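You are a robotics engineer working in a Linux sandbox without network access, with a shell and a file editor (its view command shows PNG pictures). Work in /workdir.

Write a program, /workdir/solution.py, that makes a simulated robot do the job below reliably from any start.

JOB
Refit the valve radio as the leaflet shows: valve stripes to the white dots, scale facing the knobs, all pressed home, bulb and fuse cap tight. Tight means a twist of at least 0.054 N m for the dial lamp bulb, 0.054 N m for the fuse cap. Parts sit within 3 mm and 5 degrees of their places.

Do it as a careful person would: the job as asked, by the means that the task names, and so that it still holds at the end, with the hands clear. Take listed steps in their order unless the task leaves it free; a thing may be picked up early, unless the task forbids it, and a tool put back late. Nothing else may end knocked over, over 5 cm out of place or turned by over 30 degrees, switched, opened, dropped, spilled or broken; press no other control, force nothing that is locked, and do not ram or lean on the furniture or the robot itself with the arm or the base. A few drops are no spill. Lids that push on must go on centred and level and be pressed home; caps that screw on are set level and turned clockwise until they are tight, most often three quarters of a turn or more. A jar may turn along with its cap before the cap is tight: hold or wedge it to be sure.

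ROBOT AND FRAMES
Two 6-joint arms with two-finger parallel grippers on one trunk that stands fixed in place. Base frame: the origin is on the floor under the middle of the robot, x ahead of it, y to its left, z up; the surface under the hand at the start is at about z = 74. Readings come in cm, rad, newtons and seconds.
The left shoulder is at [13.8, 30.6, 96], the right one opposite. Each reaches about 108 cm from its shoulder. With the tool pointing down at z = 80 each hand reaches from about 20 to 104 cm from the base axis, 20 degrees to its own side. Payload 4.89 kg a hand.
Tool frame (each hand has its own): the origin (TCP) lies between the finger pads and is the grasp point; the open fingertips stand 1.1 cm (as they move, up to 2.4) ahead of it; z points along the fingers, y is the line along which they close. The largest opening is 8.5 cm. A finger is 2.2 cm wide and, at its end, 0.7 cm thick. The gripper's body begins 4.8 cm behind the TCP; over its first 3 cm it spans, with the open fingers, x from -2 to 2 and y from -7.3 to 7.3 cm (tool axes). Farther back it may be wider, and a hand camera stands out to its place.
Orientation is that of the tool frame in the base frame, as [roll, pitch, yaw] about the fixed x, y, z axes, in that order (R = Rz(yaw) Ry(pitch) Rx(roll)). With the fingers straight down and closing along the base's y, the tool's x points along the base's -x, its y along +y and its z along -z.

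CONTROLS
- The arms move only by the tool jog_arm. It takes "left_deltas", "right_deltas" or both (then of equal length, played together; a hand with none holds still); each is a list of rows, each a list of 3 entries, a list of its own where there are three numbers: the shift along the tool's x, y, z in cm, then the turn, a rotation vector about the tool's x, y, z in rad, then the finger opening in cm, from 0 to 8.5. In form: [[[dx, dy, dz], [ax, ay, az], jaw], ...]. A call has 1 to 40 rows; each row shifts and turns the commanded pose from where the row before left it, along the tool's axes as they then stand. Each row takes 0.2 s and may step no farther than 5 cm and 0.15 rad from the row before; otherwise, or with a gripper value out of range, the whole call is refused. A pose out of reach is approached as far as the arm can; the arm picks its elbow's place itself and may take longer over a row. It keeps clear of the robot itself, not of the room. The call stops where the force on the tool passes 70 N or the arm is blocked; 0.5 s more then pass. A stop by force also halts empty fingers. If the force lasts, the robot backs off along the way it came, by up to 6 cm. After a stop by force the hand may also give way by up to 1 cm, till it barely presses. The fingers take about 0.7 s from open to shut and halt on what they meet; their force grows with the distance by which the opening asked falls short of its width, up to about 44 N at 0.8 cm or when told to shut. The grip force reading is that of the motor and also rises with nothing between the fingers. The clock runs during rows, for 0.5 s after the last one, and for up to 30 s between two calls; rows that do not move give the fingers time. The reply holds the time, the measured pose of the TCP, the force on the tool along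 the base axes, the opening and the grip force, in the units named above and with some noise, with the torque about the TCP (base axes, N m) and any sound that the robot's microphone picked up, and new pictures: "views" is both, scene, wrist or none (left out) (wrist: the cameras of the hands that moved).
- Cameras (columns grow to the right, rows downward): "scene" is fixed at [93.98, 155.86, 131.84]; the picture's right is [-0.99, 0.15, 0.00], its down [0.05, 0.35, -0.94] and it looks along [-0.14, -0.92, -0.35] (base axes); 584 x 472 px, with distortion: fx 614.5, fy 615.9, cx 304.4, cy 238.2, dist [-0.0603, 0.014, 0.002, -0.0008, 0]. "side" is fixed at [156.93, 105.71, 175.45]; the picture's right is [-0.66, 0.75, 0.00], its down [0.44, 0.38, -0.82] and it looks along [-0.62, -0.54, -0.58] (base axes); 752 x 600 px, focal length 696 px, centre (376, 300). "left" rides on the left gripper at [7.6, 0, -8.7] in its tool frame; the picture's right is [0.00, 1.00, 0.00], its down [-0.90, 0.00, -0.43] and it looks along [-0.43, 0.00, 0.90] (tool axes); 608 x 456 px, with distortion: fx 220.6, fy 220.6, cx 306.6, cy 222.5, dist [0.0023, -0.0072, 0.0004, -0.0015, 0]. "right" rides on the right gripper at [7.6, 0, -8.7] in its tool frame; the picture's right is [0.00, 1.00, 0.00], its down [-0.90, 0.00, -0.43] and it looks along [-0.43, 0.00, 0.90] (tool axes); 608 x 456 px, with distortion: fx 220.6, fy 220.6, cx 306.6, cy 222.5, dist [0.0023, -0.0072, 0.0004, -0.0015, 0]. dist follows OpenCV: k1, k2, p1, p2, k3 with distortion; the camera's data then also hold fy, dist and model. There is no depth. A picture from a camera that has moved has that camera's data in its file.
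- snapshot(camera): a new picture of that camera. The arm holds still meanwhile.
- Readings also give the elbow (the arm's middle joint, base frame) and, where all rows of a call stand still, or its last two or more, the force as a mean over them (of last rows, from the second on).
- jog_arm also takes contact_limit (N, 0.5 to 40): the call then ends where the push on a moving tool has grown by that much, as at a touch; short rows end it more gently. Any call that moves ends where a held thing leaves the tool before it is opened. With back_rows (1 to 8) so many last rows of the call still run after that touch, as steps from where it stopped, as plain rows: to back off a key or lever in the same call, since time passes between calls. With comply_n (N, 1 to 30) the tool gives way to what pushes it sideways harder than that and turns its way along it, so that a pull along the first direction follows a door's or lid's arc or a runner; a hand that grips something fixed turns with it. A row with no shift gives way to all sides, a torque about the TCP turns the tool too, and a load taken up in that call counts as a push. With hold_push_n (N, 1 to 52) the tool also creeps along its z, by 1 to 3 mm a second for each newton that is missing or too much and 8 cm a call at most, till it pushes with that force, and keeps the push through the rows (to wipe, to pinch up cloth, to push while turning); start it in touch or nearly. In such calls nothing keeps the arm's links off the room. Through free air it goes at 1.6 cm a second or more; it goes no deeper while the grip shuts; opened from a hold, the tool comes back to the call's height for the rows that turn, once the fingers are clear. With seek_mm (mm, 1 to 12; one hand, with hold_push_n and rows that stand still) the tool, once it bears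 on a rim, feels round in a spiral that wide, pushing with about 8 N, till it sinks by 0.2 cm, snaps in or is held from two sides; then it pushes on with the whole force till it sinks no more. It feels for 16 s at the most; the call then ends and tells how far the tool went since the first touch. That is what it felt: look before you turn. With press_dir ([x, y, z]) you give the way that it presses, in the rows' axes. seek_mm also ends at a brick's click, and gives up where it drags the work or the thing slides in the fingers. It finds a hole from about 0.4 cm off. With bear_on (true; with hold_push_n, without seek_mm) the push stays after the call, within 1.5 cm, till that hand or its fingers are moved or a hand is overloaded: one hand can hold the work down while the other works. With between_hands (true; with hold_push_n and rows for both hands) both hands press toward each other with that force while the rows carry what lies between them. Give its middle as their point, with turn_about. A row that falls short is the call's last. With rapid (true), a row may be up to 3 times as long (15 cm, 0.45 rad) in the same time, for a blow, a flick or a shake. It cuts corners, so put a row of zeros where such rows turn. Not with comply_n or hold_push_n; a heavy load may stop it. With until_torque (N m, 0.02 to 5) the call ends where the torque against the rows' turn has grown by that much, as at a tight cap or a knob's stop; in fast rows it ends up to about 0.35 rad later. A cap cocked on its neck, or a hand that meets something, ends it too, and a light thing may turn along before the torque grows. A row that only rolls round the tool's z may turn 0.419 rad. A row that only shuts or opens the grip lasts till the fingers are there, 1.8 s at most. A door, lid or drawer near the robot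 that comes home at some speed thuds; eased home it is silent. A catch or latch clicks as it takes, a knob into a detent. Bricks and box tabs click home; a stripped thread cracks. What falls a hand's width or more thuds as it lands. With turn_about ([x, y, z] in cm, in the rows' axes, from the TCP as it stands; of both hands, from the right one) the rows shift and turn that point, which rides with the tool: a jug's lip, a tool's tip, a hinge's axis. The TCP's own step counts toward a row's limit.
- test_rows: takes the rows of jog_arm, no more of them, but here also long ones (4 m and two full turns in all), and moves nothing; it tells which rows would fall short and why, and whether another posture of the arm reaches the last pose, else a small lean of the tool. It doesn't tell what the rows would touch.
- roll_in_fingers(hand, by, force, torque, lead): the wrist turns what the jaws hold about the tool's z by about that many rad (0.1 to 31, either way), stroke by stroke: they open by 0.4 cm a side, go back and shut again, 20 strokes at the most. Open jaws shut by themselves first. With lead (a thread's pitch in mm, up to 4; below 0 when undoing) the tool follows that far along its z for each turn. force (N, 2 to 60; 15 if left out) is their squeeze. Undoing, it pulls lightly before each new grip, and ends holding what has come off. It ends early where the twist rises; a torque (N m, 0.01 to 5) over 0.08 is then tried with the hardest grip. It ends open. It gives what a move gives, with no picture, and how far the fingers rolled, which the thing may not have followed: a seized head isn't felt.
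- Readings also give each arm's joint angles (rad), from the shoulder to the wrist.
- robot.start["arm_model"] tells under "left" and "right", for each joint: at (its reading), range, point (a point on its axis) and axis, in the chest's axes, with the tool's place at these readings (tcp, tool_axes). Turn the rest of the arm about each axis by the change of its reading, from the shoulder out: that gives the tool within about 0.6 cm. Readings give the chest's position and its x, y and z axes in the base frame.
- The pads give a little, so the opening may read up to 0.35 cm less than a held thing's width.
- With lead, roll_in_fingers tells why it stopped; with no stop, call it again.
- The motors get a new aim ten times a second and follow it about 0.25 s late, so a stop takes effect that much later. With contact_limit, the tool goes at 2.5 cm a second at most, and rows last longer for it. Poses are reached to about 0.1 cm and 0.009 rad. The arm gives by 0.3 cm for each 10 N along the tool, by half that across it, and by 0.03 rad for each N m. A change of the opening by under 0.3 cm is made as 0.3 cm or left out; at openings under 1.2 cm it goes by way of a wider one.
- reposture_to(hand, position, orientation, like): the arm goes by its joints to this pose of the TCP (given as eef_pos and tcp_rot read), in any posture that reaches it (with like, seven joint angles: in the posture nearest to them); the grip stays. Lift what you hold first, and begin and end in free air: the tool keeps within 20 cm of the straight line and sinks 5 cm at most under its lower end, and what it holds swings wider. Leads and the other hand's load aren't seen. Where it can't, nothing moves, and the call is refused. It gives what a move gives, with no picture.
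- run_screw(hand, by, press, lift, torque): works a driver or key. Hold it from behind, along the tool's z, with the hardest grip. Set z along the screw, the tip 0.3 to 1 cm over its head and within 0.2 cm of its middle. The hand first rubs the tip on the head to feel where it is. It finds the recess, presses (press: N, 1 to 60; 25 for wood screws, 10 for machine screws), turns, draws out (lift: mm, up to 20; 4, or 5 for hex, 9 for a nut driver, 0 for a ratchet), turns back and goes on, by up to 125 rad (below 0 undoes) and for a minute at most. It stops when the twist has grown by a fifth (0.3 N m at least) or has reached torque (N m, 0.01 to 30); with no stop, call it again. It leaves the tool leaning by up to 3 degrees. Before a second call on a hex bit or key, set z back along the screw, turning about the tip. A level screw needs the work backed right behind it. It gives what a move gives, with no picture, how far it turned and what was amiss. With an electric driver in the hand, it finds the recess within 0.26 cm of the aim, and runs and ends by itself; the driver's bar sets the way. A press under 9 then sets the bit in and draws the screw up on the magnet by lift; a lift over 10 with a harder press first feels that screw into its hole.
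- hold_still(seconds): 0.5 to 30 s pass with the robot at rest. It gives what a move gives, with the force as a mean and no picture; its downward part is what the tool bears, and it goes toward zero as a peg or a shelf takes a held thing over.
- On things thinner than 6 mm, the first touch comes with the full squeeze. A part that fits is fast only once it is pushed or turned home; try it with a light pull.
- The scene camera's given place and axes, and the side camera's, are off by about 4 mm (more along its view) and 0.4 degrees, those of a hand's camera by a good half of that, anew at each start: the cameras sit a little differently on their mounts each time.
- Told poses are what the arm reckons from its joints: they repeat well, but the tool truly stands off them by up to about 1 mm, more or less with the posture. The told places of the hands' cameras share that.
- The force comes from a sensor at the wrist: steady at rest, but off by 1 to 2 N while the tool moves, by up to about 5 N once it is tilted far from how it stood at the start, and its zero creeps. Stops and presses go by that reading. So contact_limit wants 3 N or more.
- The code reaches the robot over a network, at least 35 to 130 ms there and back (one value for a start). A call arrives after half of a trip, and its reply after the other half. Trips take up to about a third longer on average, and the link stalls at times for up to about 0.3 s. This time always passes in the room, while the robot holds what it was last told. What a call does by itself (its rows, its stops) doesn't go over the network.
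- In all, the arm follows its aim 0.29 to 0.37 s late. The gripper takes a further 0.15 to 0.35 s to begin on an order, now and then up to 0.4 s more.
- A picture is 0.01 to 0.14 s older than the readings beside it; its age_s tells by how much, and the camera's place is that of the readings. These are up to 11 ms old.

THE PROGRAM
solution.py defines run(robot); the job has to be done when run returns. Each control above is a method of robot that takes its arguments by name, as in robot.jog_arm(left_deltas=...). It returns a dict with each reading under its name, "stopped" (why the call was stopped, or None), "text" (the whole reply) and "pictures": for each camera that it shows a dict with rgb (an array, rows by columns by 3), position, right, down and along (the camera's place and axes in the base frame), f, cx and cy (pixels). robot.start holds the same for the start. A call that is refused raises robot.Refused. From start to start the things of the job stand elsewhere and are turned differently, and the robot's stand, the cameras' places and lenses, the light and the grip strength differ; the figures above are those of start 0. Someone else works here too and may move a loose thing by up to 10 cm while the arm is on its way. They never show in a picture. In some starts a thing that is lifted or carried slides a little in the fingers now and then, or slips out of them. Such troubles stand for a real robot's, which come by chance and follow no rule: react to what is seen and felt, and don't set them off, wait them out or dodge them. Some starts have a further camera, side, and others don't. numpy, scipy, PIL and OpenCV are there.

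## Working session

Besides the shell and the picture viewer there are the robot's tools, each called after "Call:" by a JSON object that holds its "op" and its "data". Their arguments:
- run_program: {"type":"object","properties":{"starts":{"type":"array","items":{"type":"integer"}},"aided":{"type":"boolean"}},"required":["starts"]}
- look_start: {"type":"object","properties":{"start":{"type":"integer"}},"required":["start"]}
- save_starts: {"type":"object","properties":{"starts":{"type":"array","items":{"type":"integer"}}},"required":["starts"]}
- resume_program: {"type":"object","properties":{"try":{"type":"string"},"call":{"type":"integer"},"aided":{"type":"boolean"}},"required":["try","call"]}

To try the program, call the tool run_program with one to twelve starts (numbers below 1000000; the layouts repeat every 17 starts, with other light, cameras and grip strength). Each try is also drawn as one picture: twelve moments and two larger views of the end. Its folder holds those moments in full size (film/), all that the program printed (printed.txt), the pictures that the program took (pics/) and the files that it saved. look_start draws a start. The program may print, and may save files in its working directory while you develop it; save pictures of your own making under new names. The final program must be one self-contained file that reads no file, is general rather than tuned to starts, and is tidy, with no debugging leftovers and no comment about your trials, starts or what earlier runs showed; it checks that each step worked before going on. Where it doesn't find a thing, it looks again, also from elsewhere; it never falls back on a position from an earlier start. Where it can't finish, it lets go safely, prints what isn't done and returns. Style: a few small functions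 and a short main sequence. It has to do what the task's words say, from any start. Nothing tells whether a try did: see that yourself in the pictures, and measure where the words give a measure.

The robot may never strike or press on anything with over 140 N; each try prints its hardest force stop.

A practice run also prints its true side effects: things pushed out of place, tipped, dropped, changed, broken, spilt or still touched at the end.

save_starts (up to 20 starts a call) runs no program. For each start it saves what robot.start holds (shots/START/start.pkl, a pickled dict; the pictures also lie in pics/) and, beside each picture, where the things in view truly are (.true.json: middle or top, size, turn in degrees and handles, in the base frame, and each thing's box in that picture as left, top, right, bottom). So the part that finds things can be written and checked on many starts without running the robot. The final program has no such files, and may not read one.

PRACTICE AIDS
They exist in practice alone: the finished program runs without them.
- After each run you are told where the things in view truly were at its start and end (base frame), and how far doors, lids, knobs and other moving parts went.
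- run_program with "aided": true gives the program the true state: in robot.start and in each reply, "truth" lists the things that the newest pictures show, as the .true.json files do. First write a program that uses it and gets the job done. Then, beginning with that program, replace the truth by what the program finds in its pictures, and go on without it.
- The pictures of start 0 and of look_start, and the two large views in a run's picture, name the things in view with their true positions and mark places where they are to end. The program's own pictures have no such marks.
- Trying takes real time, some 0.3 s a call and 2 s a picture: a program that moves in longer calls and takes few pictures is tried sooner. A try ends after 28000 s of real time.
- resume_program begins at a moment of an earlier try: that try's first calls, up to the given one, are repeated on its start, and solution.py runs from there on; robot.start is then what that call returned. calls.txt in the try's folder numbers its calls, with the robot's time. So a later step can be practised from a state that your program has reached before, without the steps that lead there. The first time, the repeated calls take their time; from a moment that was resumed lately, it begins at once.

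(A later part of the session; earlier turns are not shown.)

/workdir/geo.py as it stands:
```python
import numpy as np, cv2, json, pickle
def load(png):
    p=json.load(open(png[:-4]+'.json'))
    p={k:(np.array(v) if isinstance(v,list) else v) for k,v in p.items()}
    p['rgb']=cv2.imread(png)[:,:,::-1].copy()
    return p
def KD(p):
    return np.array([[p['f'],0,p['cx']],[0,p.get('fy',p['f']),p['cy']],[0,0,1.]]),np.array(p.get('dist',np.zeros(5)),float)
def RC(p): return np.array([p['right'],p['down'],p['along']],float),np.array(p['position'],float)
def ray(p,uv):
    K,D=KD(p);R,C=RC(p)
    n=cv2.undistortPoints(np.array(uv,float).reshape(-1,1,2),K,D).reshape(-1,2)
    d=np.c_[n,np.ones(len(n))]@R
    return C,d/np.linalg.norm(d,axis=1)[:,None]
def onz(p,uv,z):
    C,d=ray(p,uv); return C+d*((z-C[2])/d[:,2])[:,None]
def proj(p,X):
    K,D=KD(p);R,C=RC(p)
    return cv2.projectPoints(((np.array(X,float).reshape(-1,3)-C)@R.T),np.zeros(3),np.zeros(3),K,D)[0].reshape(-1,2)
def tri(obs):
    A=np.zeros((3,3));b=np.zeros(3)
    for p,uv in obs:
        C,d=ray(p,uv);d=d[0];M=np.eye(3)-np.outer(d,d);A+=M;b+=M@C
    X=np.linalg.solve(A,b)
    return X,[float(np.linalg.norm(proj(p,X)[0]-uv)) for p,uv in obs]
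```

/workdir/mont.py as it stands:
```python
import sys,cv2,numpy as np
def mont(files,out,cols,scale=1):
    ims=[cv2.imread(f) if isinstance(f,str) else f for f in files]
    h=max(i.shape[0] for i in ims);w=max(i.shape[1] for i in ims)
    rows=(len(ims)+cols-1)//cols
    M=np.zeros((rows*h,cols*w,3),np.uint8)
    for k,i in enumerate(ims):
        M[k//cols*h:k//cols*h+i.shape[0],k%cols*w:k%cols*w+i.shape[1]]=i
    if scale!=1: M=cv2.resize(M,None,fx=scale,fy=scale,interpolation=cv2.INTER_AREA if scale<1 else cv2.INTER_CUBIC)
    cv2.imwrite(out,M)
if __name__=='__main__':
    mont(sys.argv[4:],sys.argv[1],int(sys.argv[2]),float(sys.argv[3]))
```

```bash
cd /workdir; cat > lib0.py <<'E'
import numpy as np, cv2, pickle, time
from scipy.spatial.transform import Rotation as Rot
np.set_printoptions(precision=3,suppress=True,linewidth=200)
CAM_T=np.array([7.6,0,-8.7]); 
CAM_R=np.array([[0,1,0],[-0.902,0,-0.431],[-0.431,0,0.902]])  # rows: right, down, along in tool axes
UP=np.array([0,0,1.])
def unit(v): v=np.array(v,float); return v/np.linalg.norm(v)
def frame(z,x):
    z=unit(z); x=unit(np.array(x,float)-z*np.dot(x,z)); return np.c_[x,np.cross(z,x),z]
def down(yaw):  # yaw: direction of tool x (camera side)
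    return frame([0,0,-1],[np.cos(yaw),np.sin(yaw),0])
def rv(v): return Rot.from_rotvec(v).as_matrix()
def fk(s,q):
    az=-s*q[0];r=np.array([np.cos(az),np.sin(az),0]);n=np.cross(UP,r);B=np.array([6,42*s,96.])
    e=42.5*(np.sin(q[1])*r+np.cos(q[1])*UP);w=e+39.2*(np.sin(q[1]+q[3])*r+np.cos(q[1]+q[3])*UP)
    f=q[4]-q[1]-q[3];a=np.cos(f)*r+np.sin(f)*UP;z=(np.sin(f)*r-np.cos(f)*UP)*np.sin(q[5])-s*n*np.cos(q[5])
    x=rv(-s*z*q[6])@-a;W=B+w-s*13.4*n+10*a
    return W+24.2*z,np.c_[x,np.cross(z,x),z],dict(sh=B-s*13.8*n,el=B+e-s*13.8*n,el2=B+e-s*.7*n,w0=B+w-s*.7*n,w1=W-10*a,W=W)
def ik(s,p,R):
    z=R[:,2];W=np.array(p)-24.2*z-[6,42*s,96.];h=np.hypot(W[0],W[1])
    if h<20:return None
    az=np.arctan2(W[1],W[0])+s*np.arcsin(13.4/h);r=np.array([np.cos(az),np.sin(az),0]);n=np.cross(UP,r)
    q5=np.arccos(np.clip(-s*(z@n),-1,1));f=np.arctan2(z@r,-z[2]);a=np.cos(f)*r+np.sin(f)*UP
    u,v=(W-10*a)@r,(W-10*a)[2];c=(u*u+v*v-42.5**2-39.2**2)/(2*42.5*39.2)
    if abs(c)>1:return None
    q3=np.arccos(c);q1=np.arctan2(u,v)-np.arctan2(39.2*np.sin(q3),42.5+39.2*c)
    q6=np.arctan2(np.cross(-a,R[:,0])@(-s*z),-a@R[:,0])
    return np.array([-s*az,q1,0,q3,f+q1+q3,q5,q6])
class Arm:
    def __init__(s,robot,name):
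        s.r=robot;s.n=name;s.s=1 if name=='left' else -1;s.upd(robot.start);s.jaw=min(8.5,s.open);s.cp,s.cR=s.p,s.R
    def upd(s,d):
        s.d=d;s.p=np.array(d[s.n+'_eef_pos']);s.R=Rot.from_euler('xyz',d[s.n+'_tcp_rot']).as_matrix()
        s.open=d[s.n+'_opening'];s.F=np.array(d[s.n+'_wrist_force']);s.T=np.array(d[s.n+'_torque']);s.q=np.array(d[s.n+'_joint angles']);s.gf=d[s.n+'_grasp_force']
    def play(s,poses,quiet=False,tag='',**k):
        t0=time.time()
        while poses:
            rows=[];p,R=s.cp,s.cR
            for p2,R2 in poses[:40]:
                rows.append([list(R.T@(p2-p)),list(Rot.from_matrix(R.T@R2).as_rotvec()),s.jaw]);p,R=p2,R2
            d=s.r.jog_arm(**{s.n+'_deltas':rows},**k);poses=poses[40:];s.upd(d);s.cp,s.cR=p,R
            if d['stopped'] or 'hold_push_n' in k or 'comply_n' in k:s.cp,s.cR=s.p,s.R;break
        if not quiet: print(tag,s.n,'t',d['time'],'p',s.p,'err',np.round(s.p-p,2),np.round(Rot.from_matrix(R.T@s.R).as_rotvec(),3),'F',s.F,'T',s.T,'op',s.open,s.gf,d['stopped'],'real %.1f'%(time.time()-t0))
        return d
    def go(s,p=None,R=None,jaw=None,step=4.5,turn=0.14,rest=0,**k):
        p=s.cp if p is None else np.array(p,float);R=s.cR if R is None else R
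        if jaw is not None:s.jaw=jaw
        w=Rot.from_matrix(s.cR.T@R).as_rotvec(); dp=p-s.cp
        n=int(max(1,np.ceil(np.linalg.norm(dp)/step),np.ceil(np.linalg.norm(w)/turn)))
        return s.play([(s.cp+dp*i/n,s.cR@rv(w*i/n)) for i in range(1,n+1)]+[(p,R)]*rest,**k)
    def swing(s,p,R,jaw=None,**k):
        if jaw is not None:s.jaw=jaw
        a,b=ik(s.s,s.cp,s.cR),ik(s.s,p,R)
        if b is None or abs(b[6])>3.04: print('UNREACHABLE',p,b);return None
        n=1
        while True:
            P=[fk(s.s,a+(b-a)*i/n)[:2] for i in range(n+1)]
            if all(np.linalg.norm(P[i][0]-P[i+1][0])<4.5 and Rot.from_matrix(P[i][1].T@P[i+1][1]).magnitude()<.14 for i in range(n)):break
            n+=1+n//8
        return s.play(P[1:],**k)
    def look(s,target,along,up,dist):
        al=unit(along);dn=-np.array(up,float);dn=unit(dn-al*(dn@al));Rc=np.array([np.cross(dn,al),dn,al])
        R=Rot.from_matrix(Rc.T@CAM_R).as_matrix();p=np.array(target)-al*dist-R@CAM_T
        return p,R
    def snap(s,tag=None):
        t0=time.time()
        P=s.r.snapshot(camera=s.n)['pictures'][s.n]
        P['tp'],P['tR'],P['hand'],P['open']=s.p,s.R,s.n,s.open
        if tag:
            pickle.dump(P,open(f'{tag}.pkl','wb'));cv2.imwrite(f'{tag}.png',P['rgb'][:,:,::-1])
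        return P
E
python3 - <<'E'
from lib0 import *
for st in [0,5,9]:
  d=pickle.load(open(f'shots/{st}/start.pkl','rb'))
  for h,s in [('left',1),('right',-1)]:
    q=np.array(d[h+'_joint angles']);p,R,_=fk(s,q);R0=Rot.from_euler('xyz',d[h+'_tcp_rot']).as_matrix()
    print(p-d[h+'_eef_pos'],Rot.from_matrix(R.T@R0).as_rotvec(),ik(s,p,R)-q)
q=[-0.188, 1.131, 0.0, 1.323, 3.747, 0.492, 2.897];p,R,L=fk(1,q);print(p,ik(1,p,R),L)
E
cat > ex1.py <<'E'
def run(robot):
    t0=time.time()
    L=Arm(robot,'left');Rr=Arm(robot,'right')
    Rr.go([35,-40,108])
    C=np.array([76.9,24.9,0]);u=unit([1,1,0]);v=unit([-1,1,0])
    k=0
    L.go([65,35,104])
    for a,b,z,yaw in [(0,0,100,135),(-12,0,92,135),(0,0,92,135),(12,0,92,135),(12,-5,92,135),(0,-5,92,135),(-12,-5,92,135),
        (-13,2,87,135),(-6,2,87,135),(0,2,87,135),(6,2,87,135),(13,2,87,135),
        (8,0,92,225),(0,0,92,225),(-8,0,92,225),(-16,0,92,225),(-16,0,92,45),(-8,0,92,45),(0,0,92,45),(8,0,92,45),(0,6,92,-50),(-10,6,92,-50),(10,6,92,-50),
        (-27,-5,92,135),(-27,5,92,135),(-22,0,92,45),(-25,0,86,45),(-24,4,86,45),(-15,15,84,135),(0,20,84,135),(14,20,84,135)]:
        p=C+u*a+v*b+UP*z
        if L.swing(p,down(np.radians(yaw)),tag=str(k)):L.snap(f's{k:02d}')
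        k+=1
    print('real',time.time()-t0)
E
cat lib0.py ex1.py > solution.py
```

```text
[-0.016  0.031  0.018] [-0.    -0.    -0.001] [ 0.  0.  0. -0. -0.  0.  0.]
[-0.055  0.001 -0.01 ] [0.    0.    0.001] [0. 0. 0. 0. 0. 0. 0.]
[-0.02   0.025 -0.008] [-0.  0.  0.] [-0.  0.  0.  0.  0.  0. -0.]
[ 0.041 -0.016  0.053] [-0.002  0.001 -0.   ] [ 0. -0.  0. -0. -0.  0.  0.]
[-0.024 -0.023  0.044] [-0.001  0.001 -0.   ] [-0.  0.  0.  0.  0.  0. -0.]
[ 0.005 -0.005 -0.008] [ 0. -0. -0.] [ 0.  0.  0. -0.  0.  0.  0.]
[88.204 22.286 90.283] [-0.188  1.131  0.     1.323  3.747  0.492  2.897] {'sh': array([ 8.579, 28.443, 96.   ]), 'el': array([ 46.357,  35.63 , 114.095]), 'el2': array([ 43.909,  48.499, 114.095]), 'w0': array([68.35 , 53.149, 83.802]), 'w1': array([70.723, 40.673, 83.802]), 'W': array([73.418, 41.186, 93.418])}
```

Call:
{"op": "run_program", "data": {"starts": [0]}}

```text
start 0: the program ran to its end; ended at 72 s after 64 calls; force stops 0; side effects: none; picture: runs/003_start0/film.png
truly, at the start (base frame, cm): radio chassis middle [76.9, 24.9, 78.8], turned -135.0 degrees; mains fuse middle [48.6, 8.9, 76.4], turned -129.0 degrees; tuning scale middle [48.6, 1.0, 81.2], turned 141.0 degrees; rectifier valve middle [106.0, 39.9, 75.5], turned -136.0 degrees; output valve middle [71.3, 51.6, 75.5], turned 35.0 degrees; detector valve middle [61.1, 39.4, 75.4], turned 161.0 degrees; amplifier valve middle [109.9, 31.8, 75.4], turned 77.0 degrees; mixer valve middle [83.6, 45.5, 75.4], turned -130.0 degrees; square coil can middle [104.2, 56.1, 75.5], turned 137.0 degrees; square coil can middle [73.5, 57.3, 75.5], turned 85.0 degrees; smoothing capacitor middle [95.5, 65.3, 75.5], turned 46.0 degrees; voltage plug middle [83.8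, 65.4, 75.0], turned -153.0 degrees; telescopic aerial middle [106.3, 47.6, 80.1], turned -45.0 degrees; round screening can middle [64.7, 2.6, 79.5], turned -129.0 degrees; round screening can middle [60.8, -2.2, 79.5], turned -129.0 degrees; control knob middle [59.9, 6.2, 77.1], turned -129.0 degrees
truly, at the end (base frame, cm): radio chassis middle [76.9, 24.9, 78.8], turned -135.0 degrees; tuning scale middle [48.6, 1.0, 81.2], turned 141.0 degrees; rectifier valve middle [106.0, 39.9, 75.5], turned -136.0 degrees; output valve middle [71.3, 51.6, 75.5], turned 35.0 degrees; detector valve middle [61.1, 39.4, 75.4], turned 161.0 degrees; amplifier valve middle [109.9, 31.8, 75.4], turned 77.0 degrees; mixer valve middle [83.6, 45.5, 75.4], turned -130.0 degrees; square coil can middle [104.2, 56.1, 75.5], turned 137.0 degrees; square coil can middle [73.5, 57.3, 75.5], turned 85.0 degrees; smoothing capacitor middle [95.5, 65.3, 75.5], turned 46.0 degrees; voltage plug middle [83.8, 65.4, 75.0], turned -153.0 degrees; telescopic aerial middle [106.3, 47.6, 80.1], turned -45.0 degrees; round screening can middle [64.7, 2.6, 79.5], turned -129.0 degrees; round screening can middle [60.8, -2.2, 79.5], turned -129.0 degrees; control knob middle [59.9, 6.2, 77.1], turned -129.0 degrees; control knob middle [56.5, 1.9, 77.1], turned -129.0 degrees
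 err [-0.02  0.08  0.04] [ 0.004 -0.005  0.006] F [0.6 0.2 0.1] T [-0.03  0.07 -0.03] op 8.53 0.1 None real 0.7
15 left t 31.9 p [65.56 13.74 91.94] err [-0.03  0.15 -0.06] [ 0.002 -0.005  0.006] F [0.4 0.2 0.4] T [-0.01  0.04 -0.01] op 8.53 0.1 None real 0.8
16 left t 37.6 p [65.58 13.6  92.03] err [-0.01  0.01  0.03] [ 0.001 -0.001  0.001] F [-0.1  0.2 -0.2] T [-0.04 -0.04 -0.01] op 8.53 0.1 None real 4.4
17 left t 38.7 p [71.22 19.31 92.03] err [-0.02  0.07  0.03] [ 0.001 -0.003  0.001] F [ 0.  -0.5  0.6] T [ 0.08 -0.02  0.  ] op 8.53 0.0 None real 0.8
18 left t 39.8 p [76.94 24.98 92.03] err [0.04 0.08 0.03] [ 0.001 -0.003  0.001] F [-0.3  0.1  0.5] T [-0.02 -0.08 -0.01] op 8.53 0.0 None real 0.7
19 left t 40.9 p [82.6  30.57 92.07] err [0.04 0.01 0.07] [ 0.001 -0.003  0.001] F [ 0.3 -0.1  0.7] T [ 0.01  0.02 -0.01] op 8.53 0.0 None real 0.8
20 left t 49.2 p [72.69 29.24 92.02] err [0.03 0.1  0.02] [0.004 0.002 0.005] F [ 0.3 -0.1  0. ] T [ 0.02  0.04 -0.02] op 8.53 0.1 None real 6.1
21 left t 50.6 p [65.54 22.21 92.04] err [-0.05  0.14  0.04] [0.006 0.002 0.007] F [0.1 0.4 0.4] T [-0.07  0.   -0.01] op 8.53 0.0 None real 1.3
22 left t 52.4 p [79.74 36.34 92.04] err [0.01 0.13 0.04] [-0.001  0.002  0.008] F [0.3 0.1 0.6] T [-0.03  0.01 -0.02] op 8.53 0.0 None real 1.2
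23 left t 57.5 p [61.25  2.38 92.  ] err [-0.09  0.11  0.  ] [-0.006 -0.002  0.003] F [0.3 0.5 0.1] T [-0.05  0.05 -0.02] op 8.53 0.1 None real 3.0
24 left t 59.0 p [54.18  9.45 92.01] err [-0.09  0.11  0.01] [-0.002 -0.002  0.002] F [ 0.  -0.2  0.1] T [ 0.02  0.01 -0.02] op 8.53 0.1 None real 1.1
25 left t 62.1 p [61.28  9.43 92.05] err [-0.06  0.09  0.05] [ 0.004 -0.    -0.002] F [-0.2  0.4  0. ] T [-0.07 -0.08 -0.01] op 8.53 0.1 None real 1.7
26 left t 63.2 p [59.13  7.34 86.01] err [-0.09  0.12  0.01] [0.004 0.002 0.005] F [0.2 0.5 0. ] T [-0.06  0.04  0.02] op 8.53 0.0 None real 0.8
27 left t 64.2 p [57.   10.81 86.06] err [-0.1   0.05  0.06] [-0.    -0.     0.005] F [0.2 0.  0.3] T [-0.01 -0.01  0.  ] op 8.53 0.1 None real 0.6
28 left t 67.5 p [55.64 25.02 84.  ] err [-0.05  0.12 -0.  ] [-0.    -0.     0.002] F [ 0.2 -0.4 -0.5] T [0.04 0.   0.  ] op 8.53 0.0 None real 2.1
29 left t 69.8 p [62.72 39.01 83.98] err [-0.04 -0.03 -0.02] [-0.001 -0.     0.003] F [0.4 0.4 0.1] T [-0.06  0.05 -0.02] op 8.53 0.0 None real 1.4
30 left t 71.5 p [72.62 48.97 83.93] err [-0.04  0.03 -0.07] [0.002 0.    0.003] F [0.1 0.5 0.3] T [-0.06 -0.01 -0.01] op 8.53 0.0 None real 1.1
real 73.86780285835266
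```

```bash
cd /workdir; ls runs; D=$(ls -d runs/* | tail -1); ls $D | head -50
```

```text
002_start0
003_start0
calls.txt
film
film.png
pics
printed.txt
s00.pkl
s00.png
s01.pkl
s01.png
s02.pkl
s02.png
s03.pkl
s03.png
s04.pkl
s04.png
s05.pkl
s05.png
s06.pkl
s06.png
s07.pkl
s07.png
s08.pkl
s08.png
s09.pkl
s09.png
s10.pkl
s10.png
s11.pkl
s11.png
s12.pkl
s12.png
s13.pkl
s13.png
s14.pkl
s14.png
s15.pkl
s15.png
s16.pkl
s16.png
s17.pkl
s17.png
s18.pkl
s18.png
s19.pkl
s19.png
s20.pkl
s20.png
s21.pkl
s21.png
s22.pkl
```

```bash
cd /workdir; D=runs/003_start0; python3 mont.py v/a.png 2 1.5 $D/s{02,07,09,11}.png; python3 mont.py v/b.png 2 1.5 $D/s{20,23,26,27}.png;  python3 mont.py v/c.png 2 1.5 $D/s{28,29,30,13}.png
```

```text
(no output)
```

View /workdir/v/a.png

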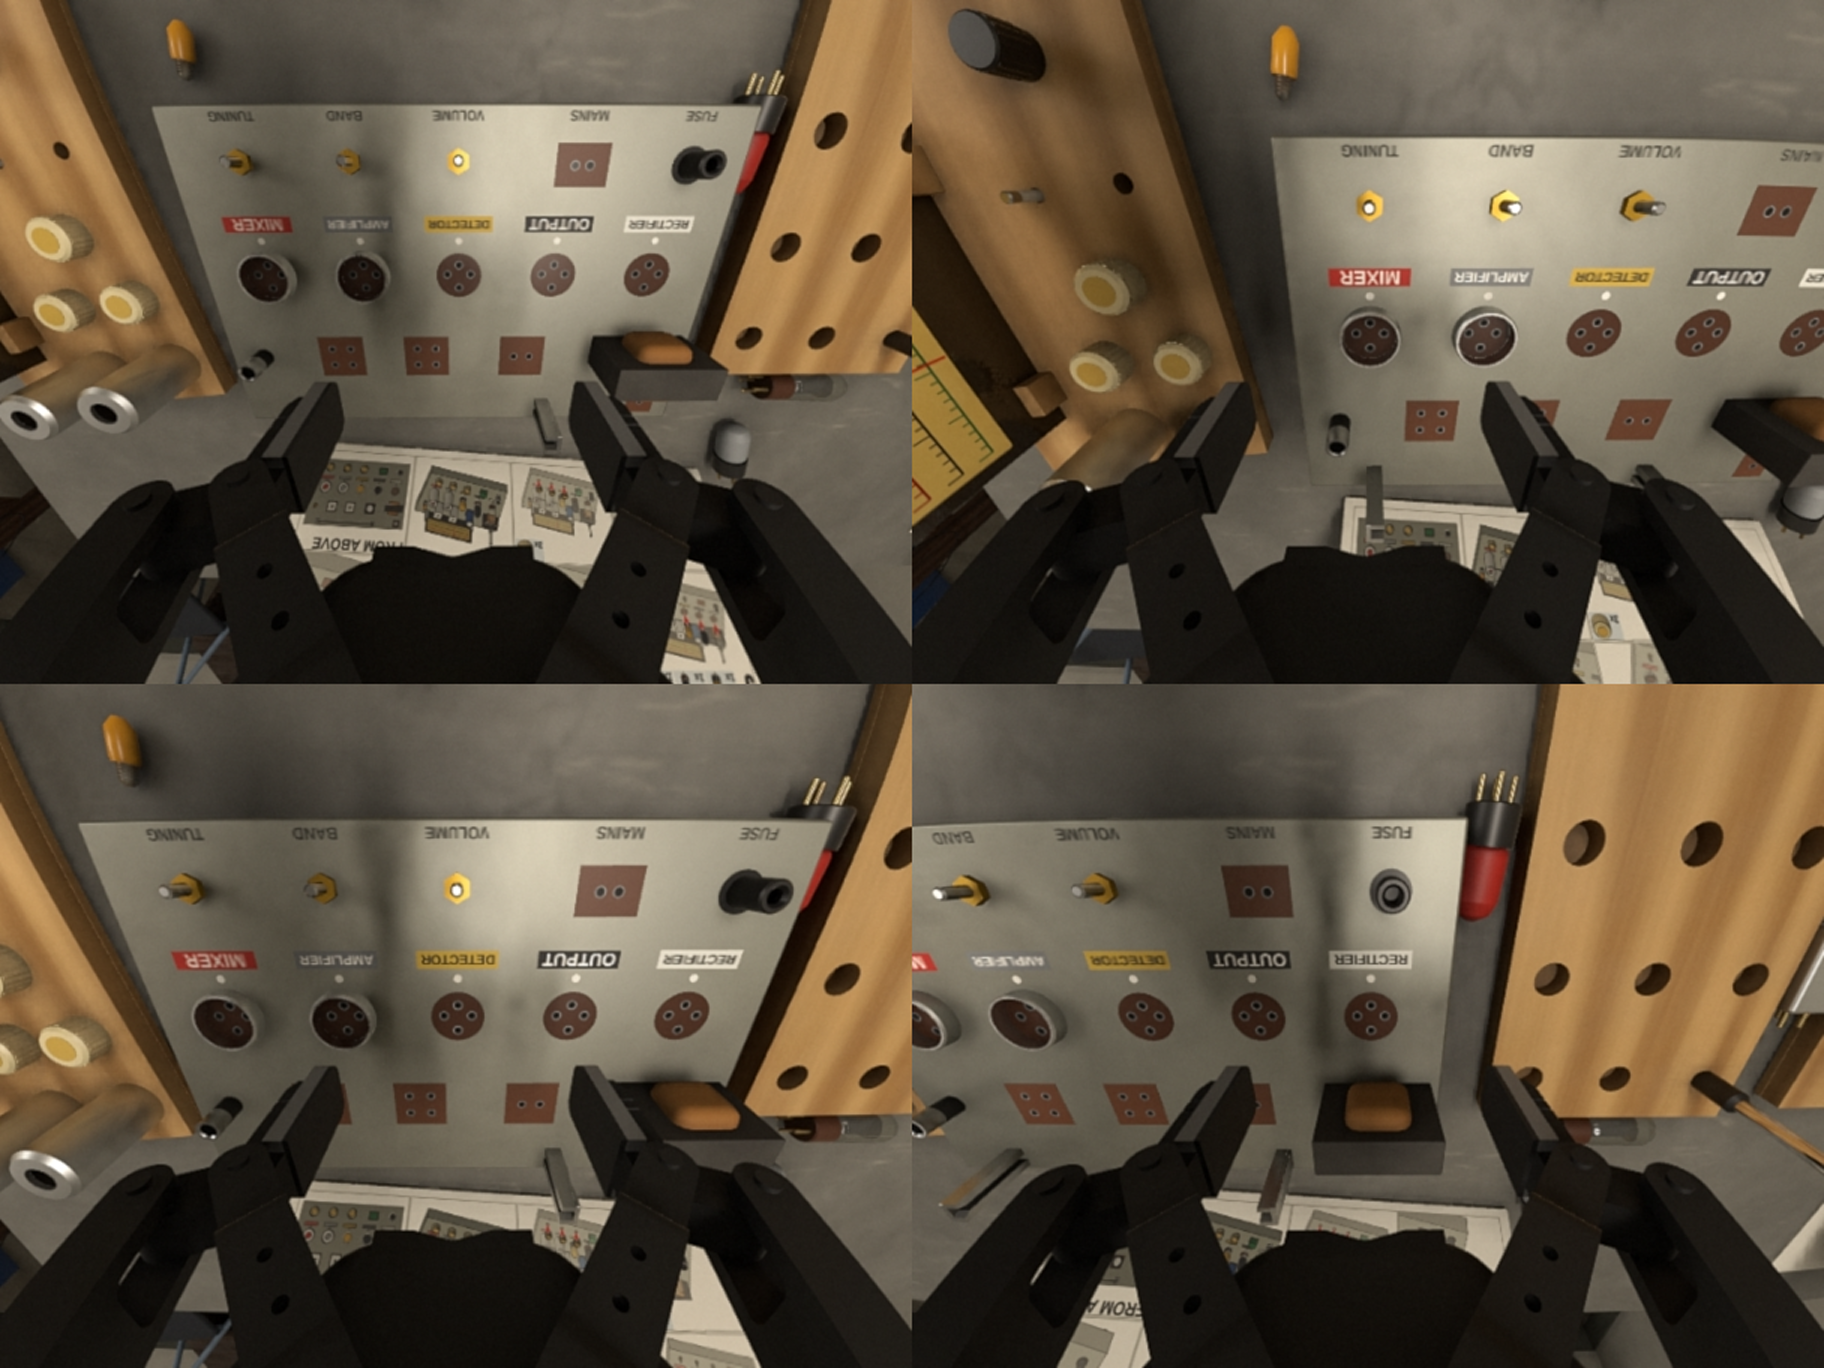

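View /workdir/v/b.png

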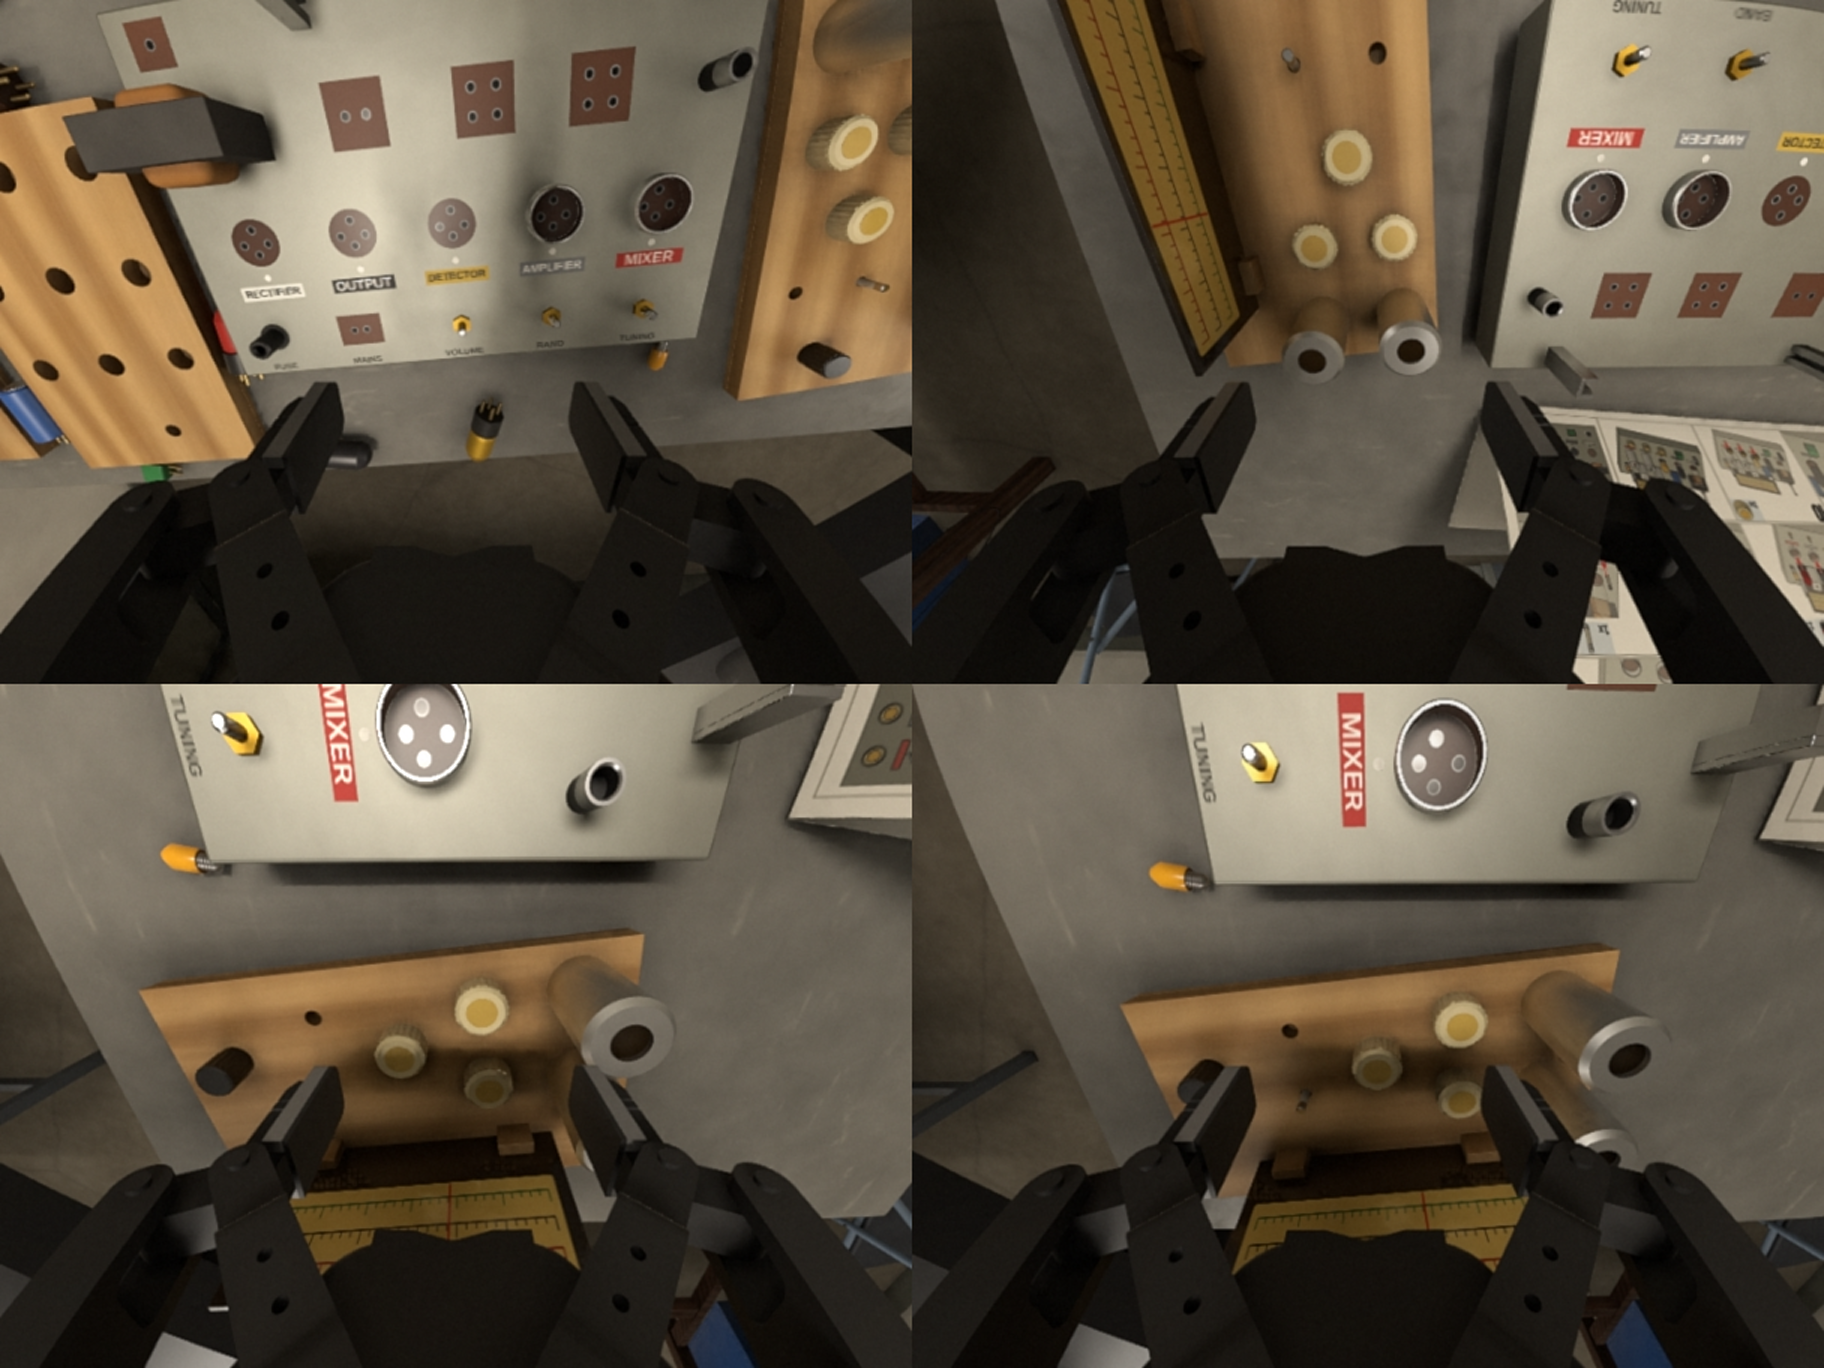

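View /workdir/v/c.png

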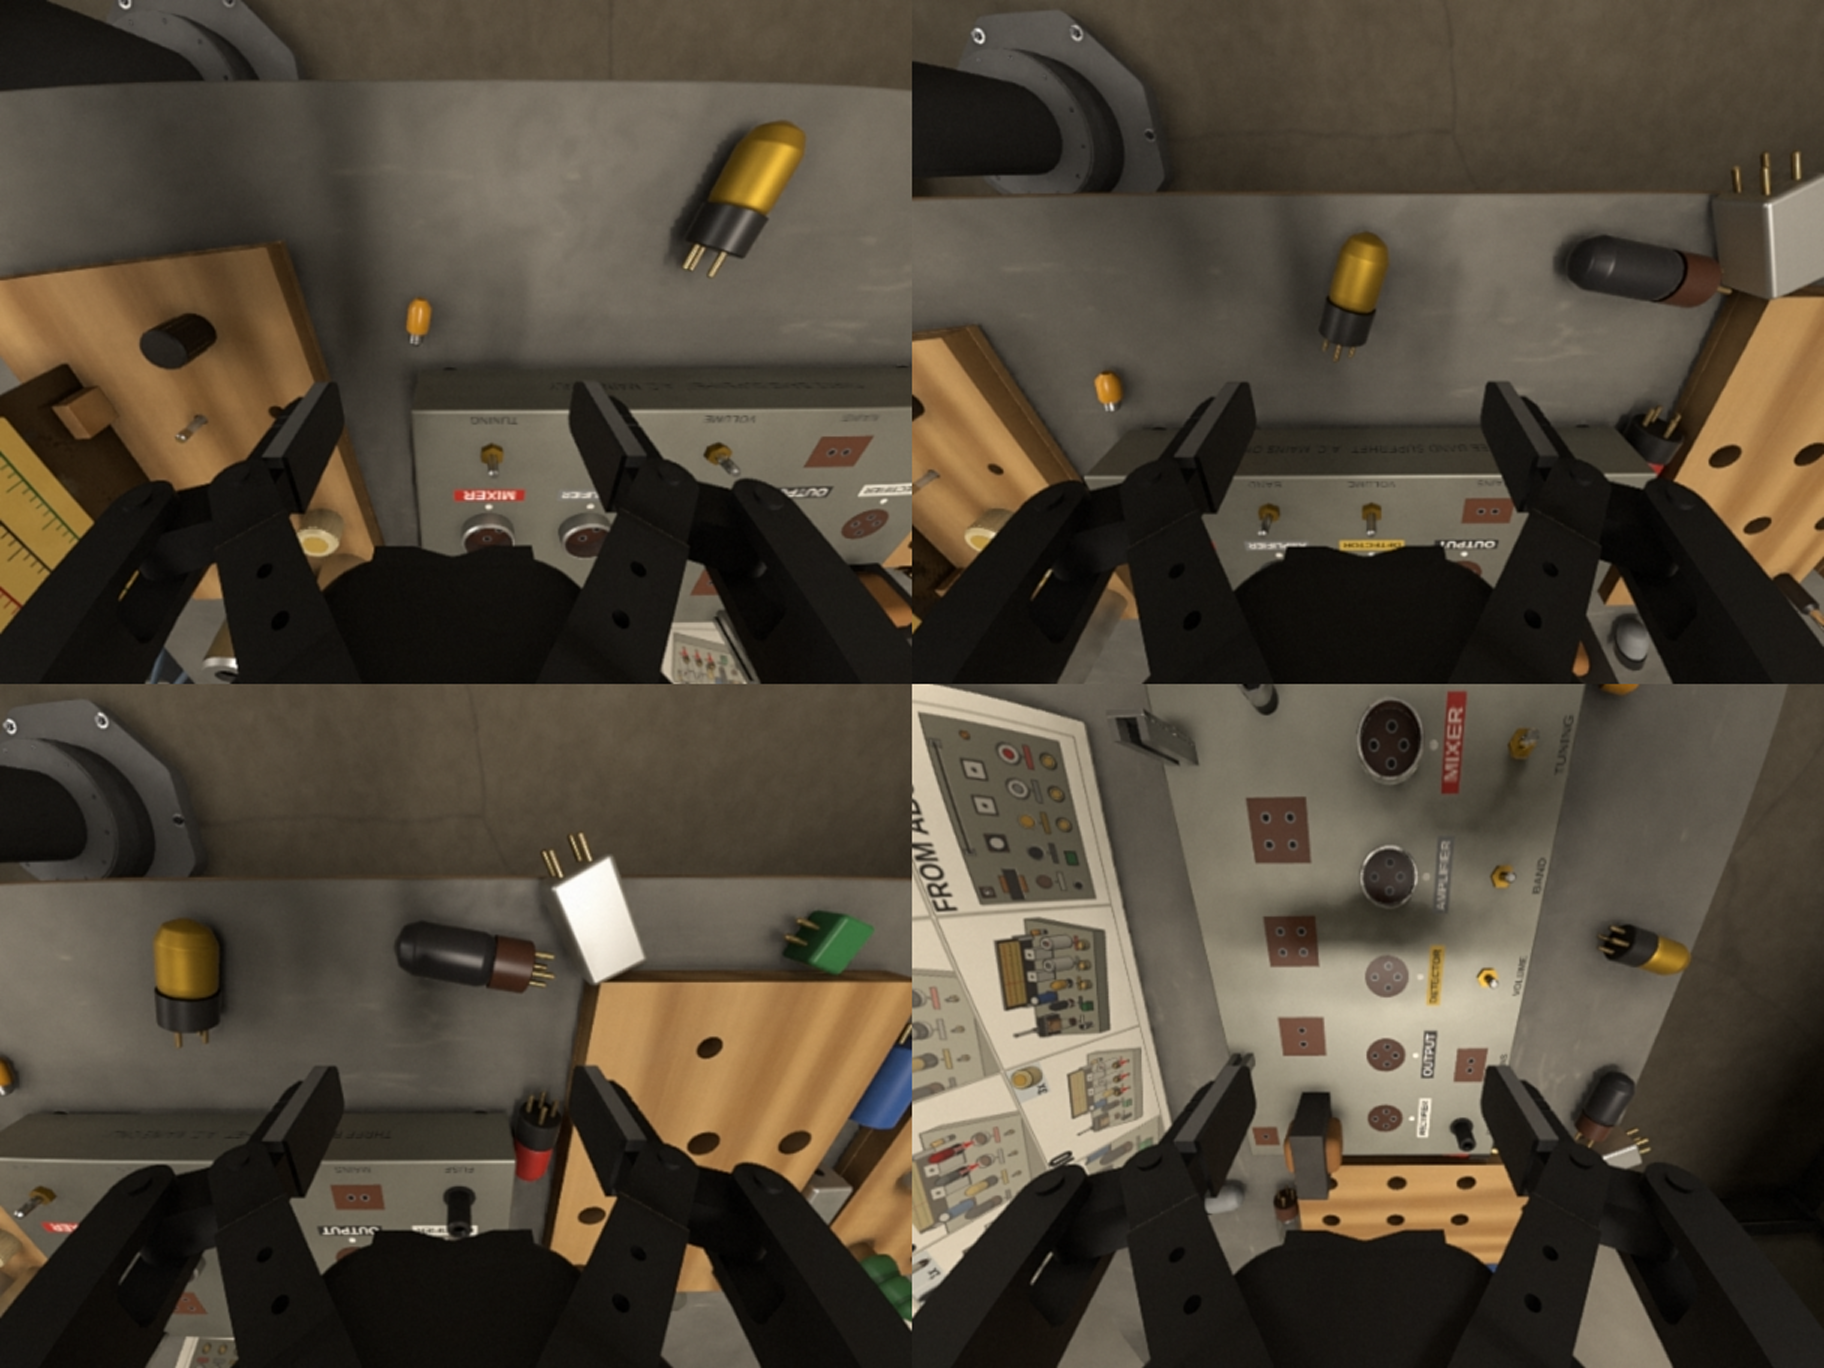

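```bash
cd /workdir; cat >> geo.py <<'E'
def pk(f): return pickle.load(open(f,'rb'))
def rect(p,O,ex,ey,x0,x1,y0,y1,res):
    xs=np.arange(x0,x1,res);ys=np.arange(y1,y0,-res)
    X=np.array(O)+xs[None,:,None]*np.array(ex)+ys[:,None,None]*np.array(ey)
    K,D=KD(p);R,C=RC(p);c=(X-C)@R.T;x=c[...,0]/c[...,2];y=c[...,1]/c[...,2];r2=x*x+y*y
    k=1+D[0]*r2+D[1]*r2*r2
    u=K[0,0]*(x*k+2*D[2]*x*y+D[3]*(r2+2*x*x))+K[0,2];v=K[1,1]*(y*k+D[2]*(r2+2*y*y)+2*D[3]*x*y)+K[1,2]
    u[(r2>4)|(c[...,2]<0)]=-9
    return cv2.remap(p['rgb'],u.astype('f4'),v.astype('f4'),cv2.INTER_CUBIC)
def grid(im,x0,y1,res,step=1):
    im=im.copy();h,w=im.shape[:2]
    for x in np.arange(np.ceil(x0/step)*step,x0+w*res,step):
        u=int(round((x-x0)/res));cv2.line(im,(u,0),(u,8),(0,255,0),1);cv2.putText(im,'%g'%x,(u-8,20),0,.35,(0,255,0))
    for y in np.arange(np.floor(y1/step)*step,y1-h*res,-step):
        v=int(round((y1-y)/res));cv2.line(im,(0,v),(8,v),(0,255,0),1);cv2.putText(im,'%g'%y,(10,v+4),0,.35,(0,255,0))
    return im
E
python3 - <<'E'
from geo import *
from mont import mont
D='runs/003_start0/'
P={k:pk(D+f's{k:02d}.pkl') for k in (2,7,9,11,20)}
print(tri([(P[2],(458/1.5,241/1.5)),(P[7],((1606-912)/1.5,296/1.5)),(P[9],(458/1.5,(979-684)/1.5)),(P[11],((1135-912)/1.5,(979-684)/1.5)),(P[20],(455/1.5,260/1.5))]))
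s=.5**.5
ims=[grid(rect(P[k],[76.9,24.9,77.7],[-s,-s,0],[s,-s,0],-19,19,-12,12,.04),-19,12,.04)[:,:,::-1] for k in (2,20)]
mont(ims,'v/a.png',2)
E
```

```text
(array([74.34609964, 27.37501284, 78.36593451]), [1.636234401502671, 0.7203449196093482, 0.645116480645463, 0.26105863743712215, 2.370257070196523])
```

View /workdir/v/a.png

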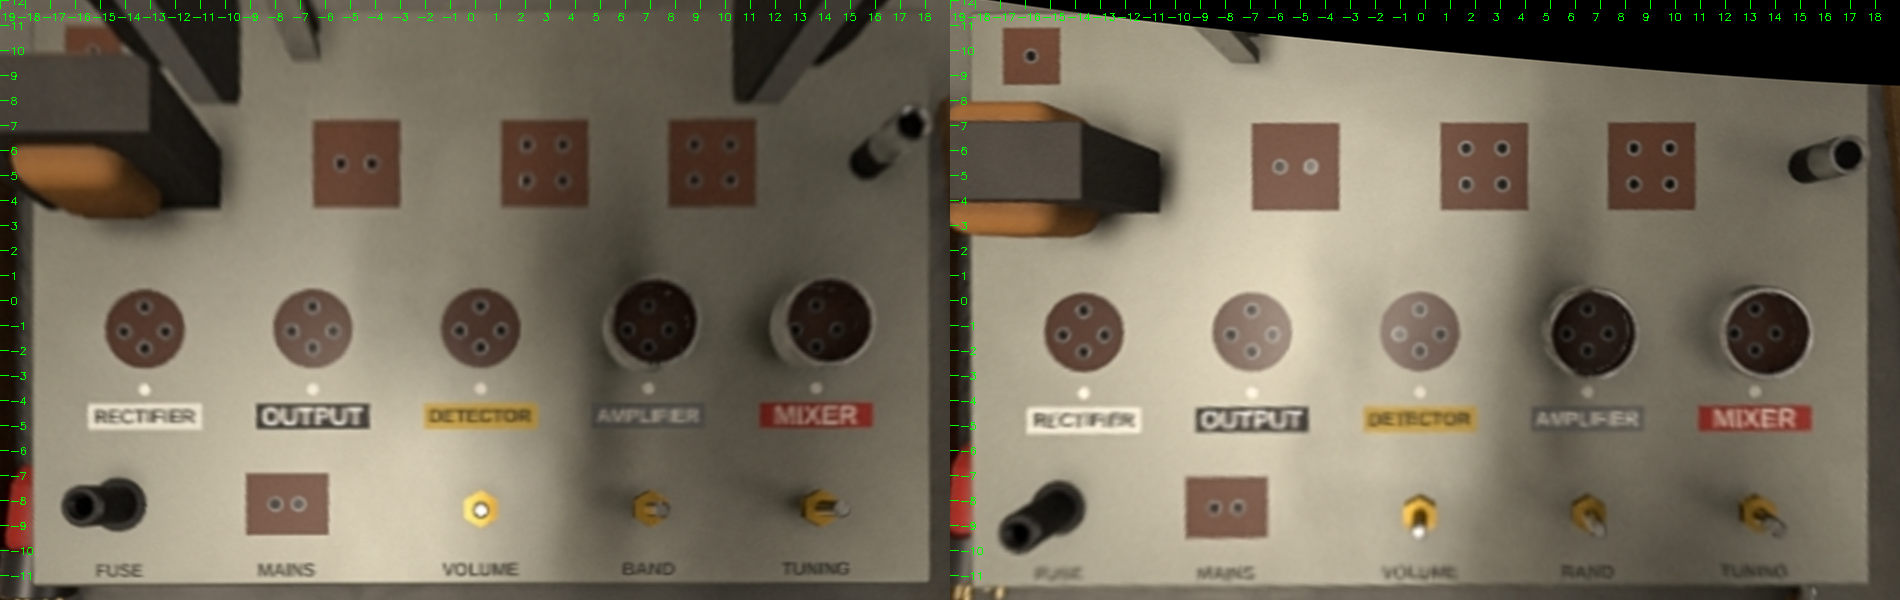

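```bash
cd /workdir; cat > ba0.py <<'E'
from geo import *
from scipy.optimize import least_squares
from scipy.spatial.transform import Rotation as Rot
np.set_printoptions(precision=3,suppress=True,linewidth=200)
D='runs/003_start0/'
P=[pk(D+f's{k:02d}.pkl') for k in range(28)]
s=.5**.5;ex=np.array([-s,-s,0]);ey=np.array([s,-s,0]);O=np.array([76.9,24.9,78.2])
groups={}
for i,x in enumerate([-13,-6.5,0,6.5,13]): groups['v%d'%i]=[(x,-1.15+.9),(x,-1.15-.72),(x-.8,-1.15),(x+.8,-1.15)]
for i,x in enumerate([2.5,9]): groups['c%d'%i]=[(x+a,5.3+b) for a in(-.7,.7) for b in(-.7,.7)]
groups['cap']=[(-5.6,5.3),(-4.4,5.3)];groups['plug']=[(-7.95,-8),(-7.05,-8)];groups['aer']=[(-15.3,9.5)]
res=.03
def tmpl(pts,c,h):
    g=np.arange(-h,h+1)*res;X,Y=np.meshgrid(g+c[0],-g+c[1]);T=np.zeros_like(X)
    for p in pts:
        r=np.hypot(X-p[0],Y-p[1]);T+=np.where(r<.16,-1,np.where(r<.26,.8,0))
    return cv2.GaussianBlur(T.astype('f4'),(0,0),1.5)
def match(p,pts,c,h,srch):
    H=h+srch;im=rect(p,O,ex,ey,c[0]-H*res,c[0]+(H+.5)*res,c[1]-(H+.5)*res,c[1]+H*res,res)[:,:,1].astype('f4')
    m=cv2.matchTemplate(im,tmpl(pts,c,h),cv2.TM_CCOEFF_NORMED);_,v,_,(i,j)=cv2.minMaxLoc(m)
    if not(0<i<2*srch and 0<j<2*srch):return 0,None
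    dx=.5*(m[j,i-1]-m[j,i+1])/(m[j,i-1]-2*v+m[j,i+1]);dy=.5*(m[j-1,i]-m[j+1,i])/(m[j-1,i]-2*v+m[j+1,i])
    return v,np.array([i+dx-srch,-(j+dy-srch)])*res
names=[];X0=[];obs=[]
for g,pts in groups.items():
    b=len(X0);X0+=pts;names+=[g]*len(pts);c=np.mean(pts,0)
    for k,p in enumerate(P):
        v,d=match(p,pts,c,36 if len(pts)>1 else 12,20)
        if v<.5:continue
        for j,q in enumerate(pts):
            v2,d2=match(p,[q+d],q+d,11,5)
            if v2>.7:
                w=q+d+d2;obs.append((k,b+j,proj(p,O+w[0]*ex+w[1]*ey)[0]))
print(len(obs))
def corr(p,c):
    q=dict(p);R,C=RC(p);q['position']=C+c[:3]@R;R2=Rot.from_rotvec(c[3:]).as_matrix()@R;q['right'],q['down'],q['along']=R2;return q
K=np.array([o[0] for o in obs]);J=np.array([o[1] for o in obs]);UV=np.array([o[2] for o in obs])
def f(x):
    X=O+x[7:].reshape(-1,2)@np.array([ex,ey])+[0,0,x[6]];r=np.zeros_like(UV)
    for k in set(K): r[K==k]=proj(corr(P[k],x[:6]),X[J[K==k]])-UV[K==k]
    return np.r_[r.ravel(),x[:3]/.25*.3,x[3:6]/.004*.3]
S=least_squares(f,np.r_[np.zeros(7),np.ravel(X0)],loss='soft_l1',f_scale=.5);x=S.x
r=f(x)[:-6].reshape(-1,2);print(x[:7],r.std(),np.median(abs(r)))
for k in sorted(set(K)):print(k,(K==k).sum(),r[K==k].mean(0),r[K==k].std(0))
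X=x[7:].reshape(-1,2)
a=np.polyfit(X[:20,0],X[:20,1],1)[0];print('yaw',a);X=X@np.array([[1,-a],[a,1]])
for g in groups:
    Y=X[np.array(names)==g];print(g,Y.mean(0),(Y-Y.mean(0)).ravel())
pickle.dump(([corr(p,x[:6]) for p in [pk(D+f's{k:02d}.pkl') for k in range(31)]],x),open('ba0.pkl','wb'))
E
python3 ba0.py
```

```text
490
[ 0.193 -2.713  5.69   0.003 -0.    -0.002 -6.091] 0.2773753435608135 0.1611196630127978
0 18 [ 0.268 -0.179] [0.127 0.059]
1 29 [-0.382 -0.093] [0.166 0.11 ]
2 24 [0.078 0.071] [0.091 0.089]
3 24 [-0.599  0.053] [0.228 0.129]
4 21 [-0.09  -0.077] [0.133 0.089]
5 21 [ 0.312 -0.092] [0.121 0.08 ]
6 29 [0.037 0.208] [0.12  0.094]
7 16 [-0.153 -0.881] [0.087 0.051]
8 22 [-0.351 -0.184] [0.181 0.049]
9 20 [-0.166  0.3  ] [0.059 0.077]
10 18 [ 0.449 -0.108] [0.088 0.087]
11 22 [ 0.029 -0.079] [0.174 0.118]
12 17 [0.014 0.131] [0.08  0.126]
13 20 [0.183 0.136] [0.17  0.184]
14 19 [ 0.088 -0.065] [0.129 0.079]
15 7 [-0.071 -0.006] [0.061 0.131]
16 11 [ 0.013 -0.099] [0.075 0.109]
17 14 [0.093 0.433] [0.044 0.077]
18 16 [-0.072 -0.219] [0.106 0.129]
19 21 [0.203 0.134] [0.147 0.212]
20 19 [-0.275 -0.042] [0.074 0.07 ]
21 27 [0.058 0.132] [0.065 0.044]
22 21 [ 0.081 -0.239] [0.424 0.223]
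23 14 [ 0.201 -0.022] [0.066 0.057]
24 18 [0.289 0.47 ] [0.091 0.098]
25 2 [0.247 0.211] [0.077 0.031]
yaw 0.0009321295004646843
v0 [-13.058  -1.254] [-0.     0.875  0.    -0.726 -0.803 -0.074  0.803 -0.075]
v1 [-6.55  -1.251] [ 0.     0.875  0.001 -0.727 -0.803 -0.073  0.802 -0.075]
v2 [-0.038 -1.248] [ 0.     0.875  0.002 -0.725 -0.802 -0.076  0.8   -0.075]
v3 [ 6.475 -1.254] [ 0.001  0.87   0.003 -0.724 -0.788 -0.071  0.784 -0.074]
v4 [12.993 -1.252] [ 0.001  0.875  0.001 -0.725 -0.797 -0.074  0.795 -0.075]
c0 [2.468 5.176] [-0.7   -0.696 -0.696  0.696  0.698 -0.697  0.698  0.697]
c1 [8.978 5.177] [-0.699 -0.696 -0.698  0.697  0.699 -0.697  0.698  0.697]
cap [-4.844  5.182] [-0.602 -0.     0.602  0.   ]
plug [-7.557 -8.03 ] [-0.453 -0.     0.453  0.   ]
aer [-15.044   9.48 ] [0. 0.]
```

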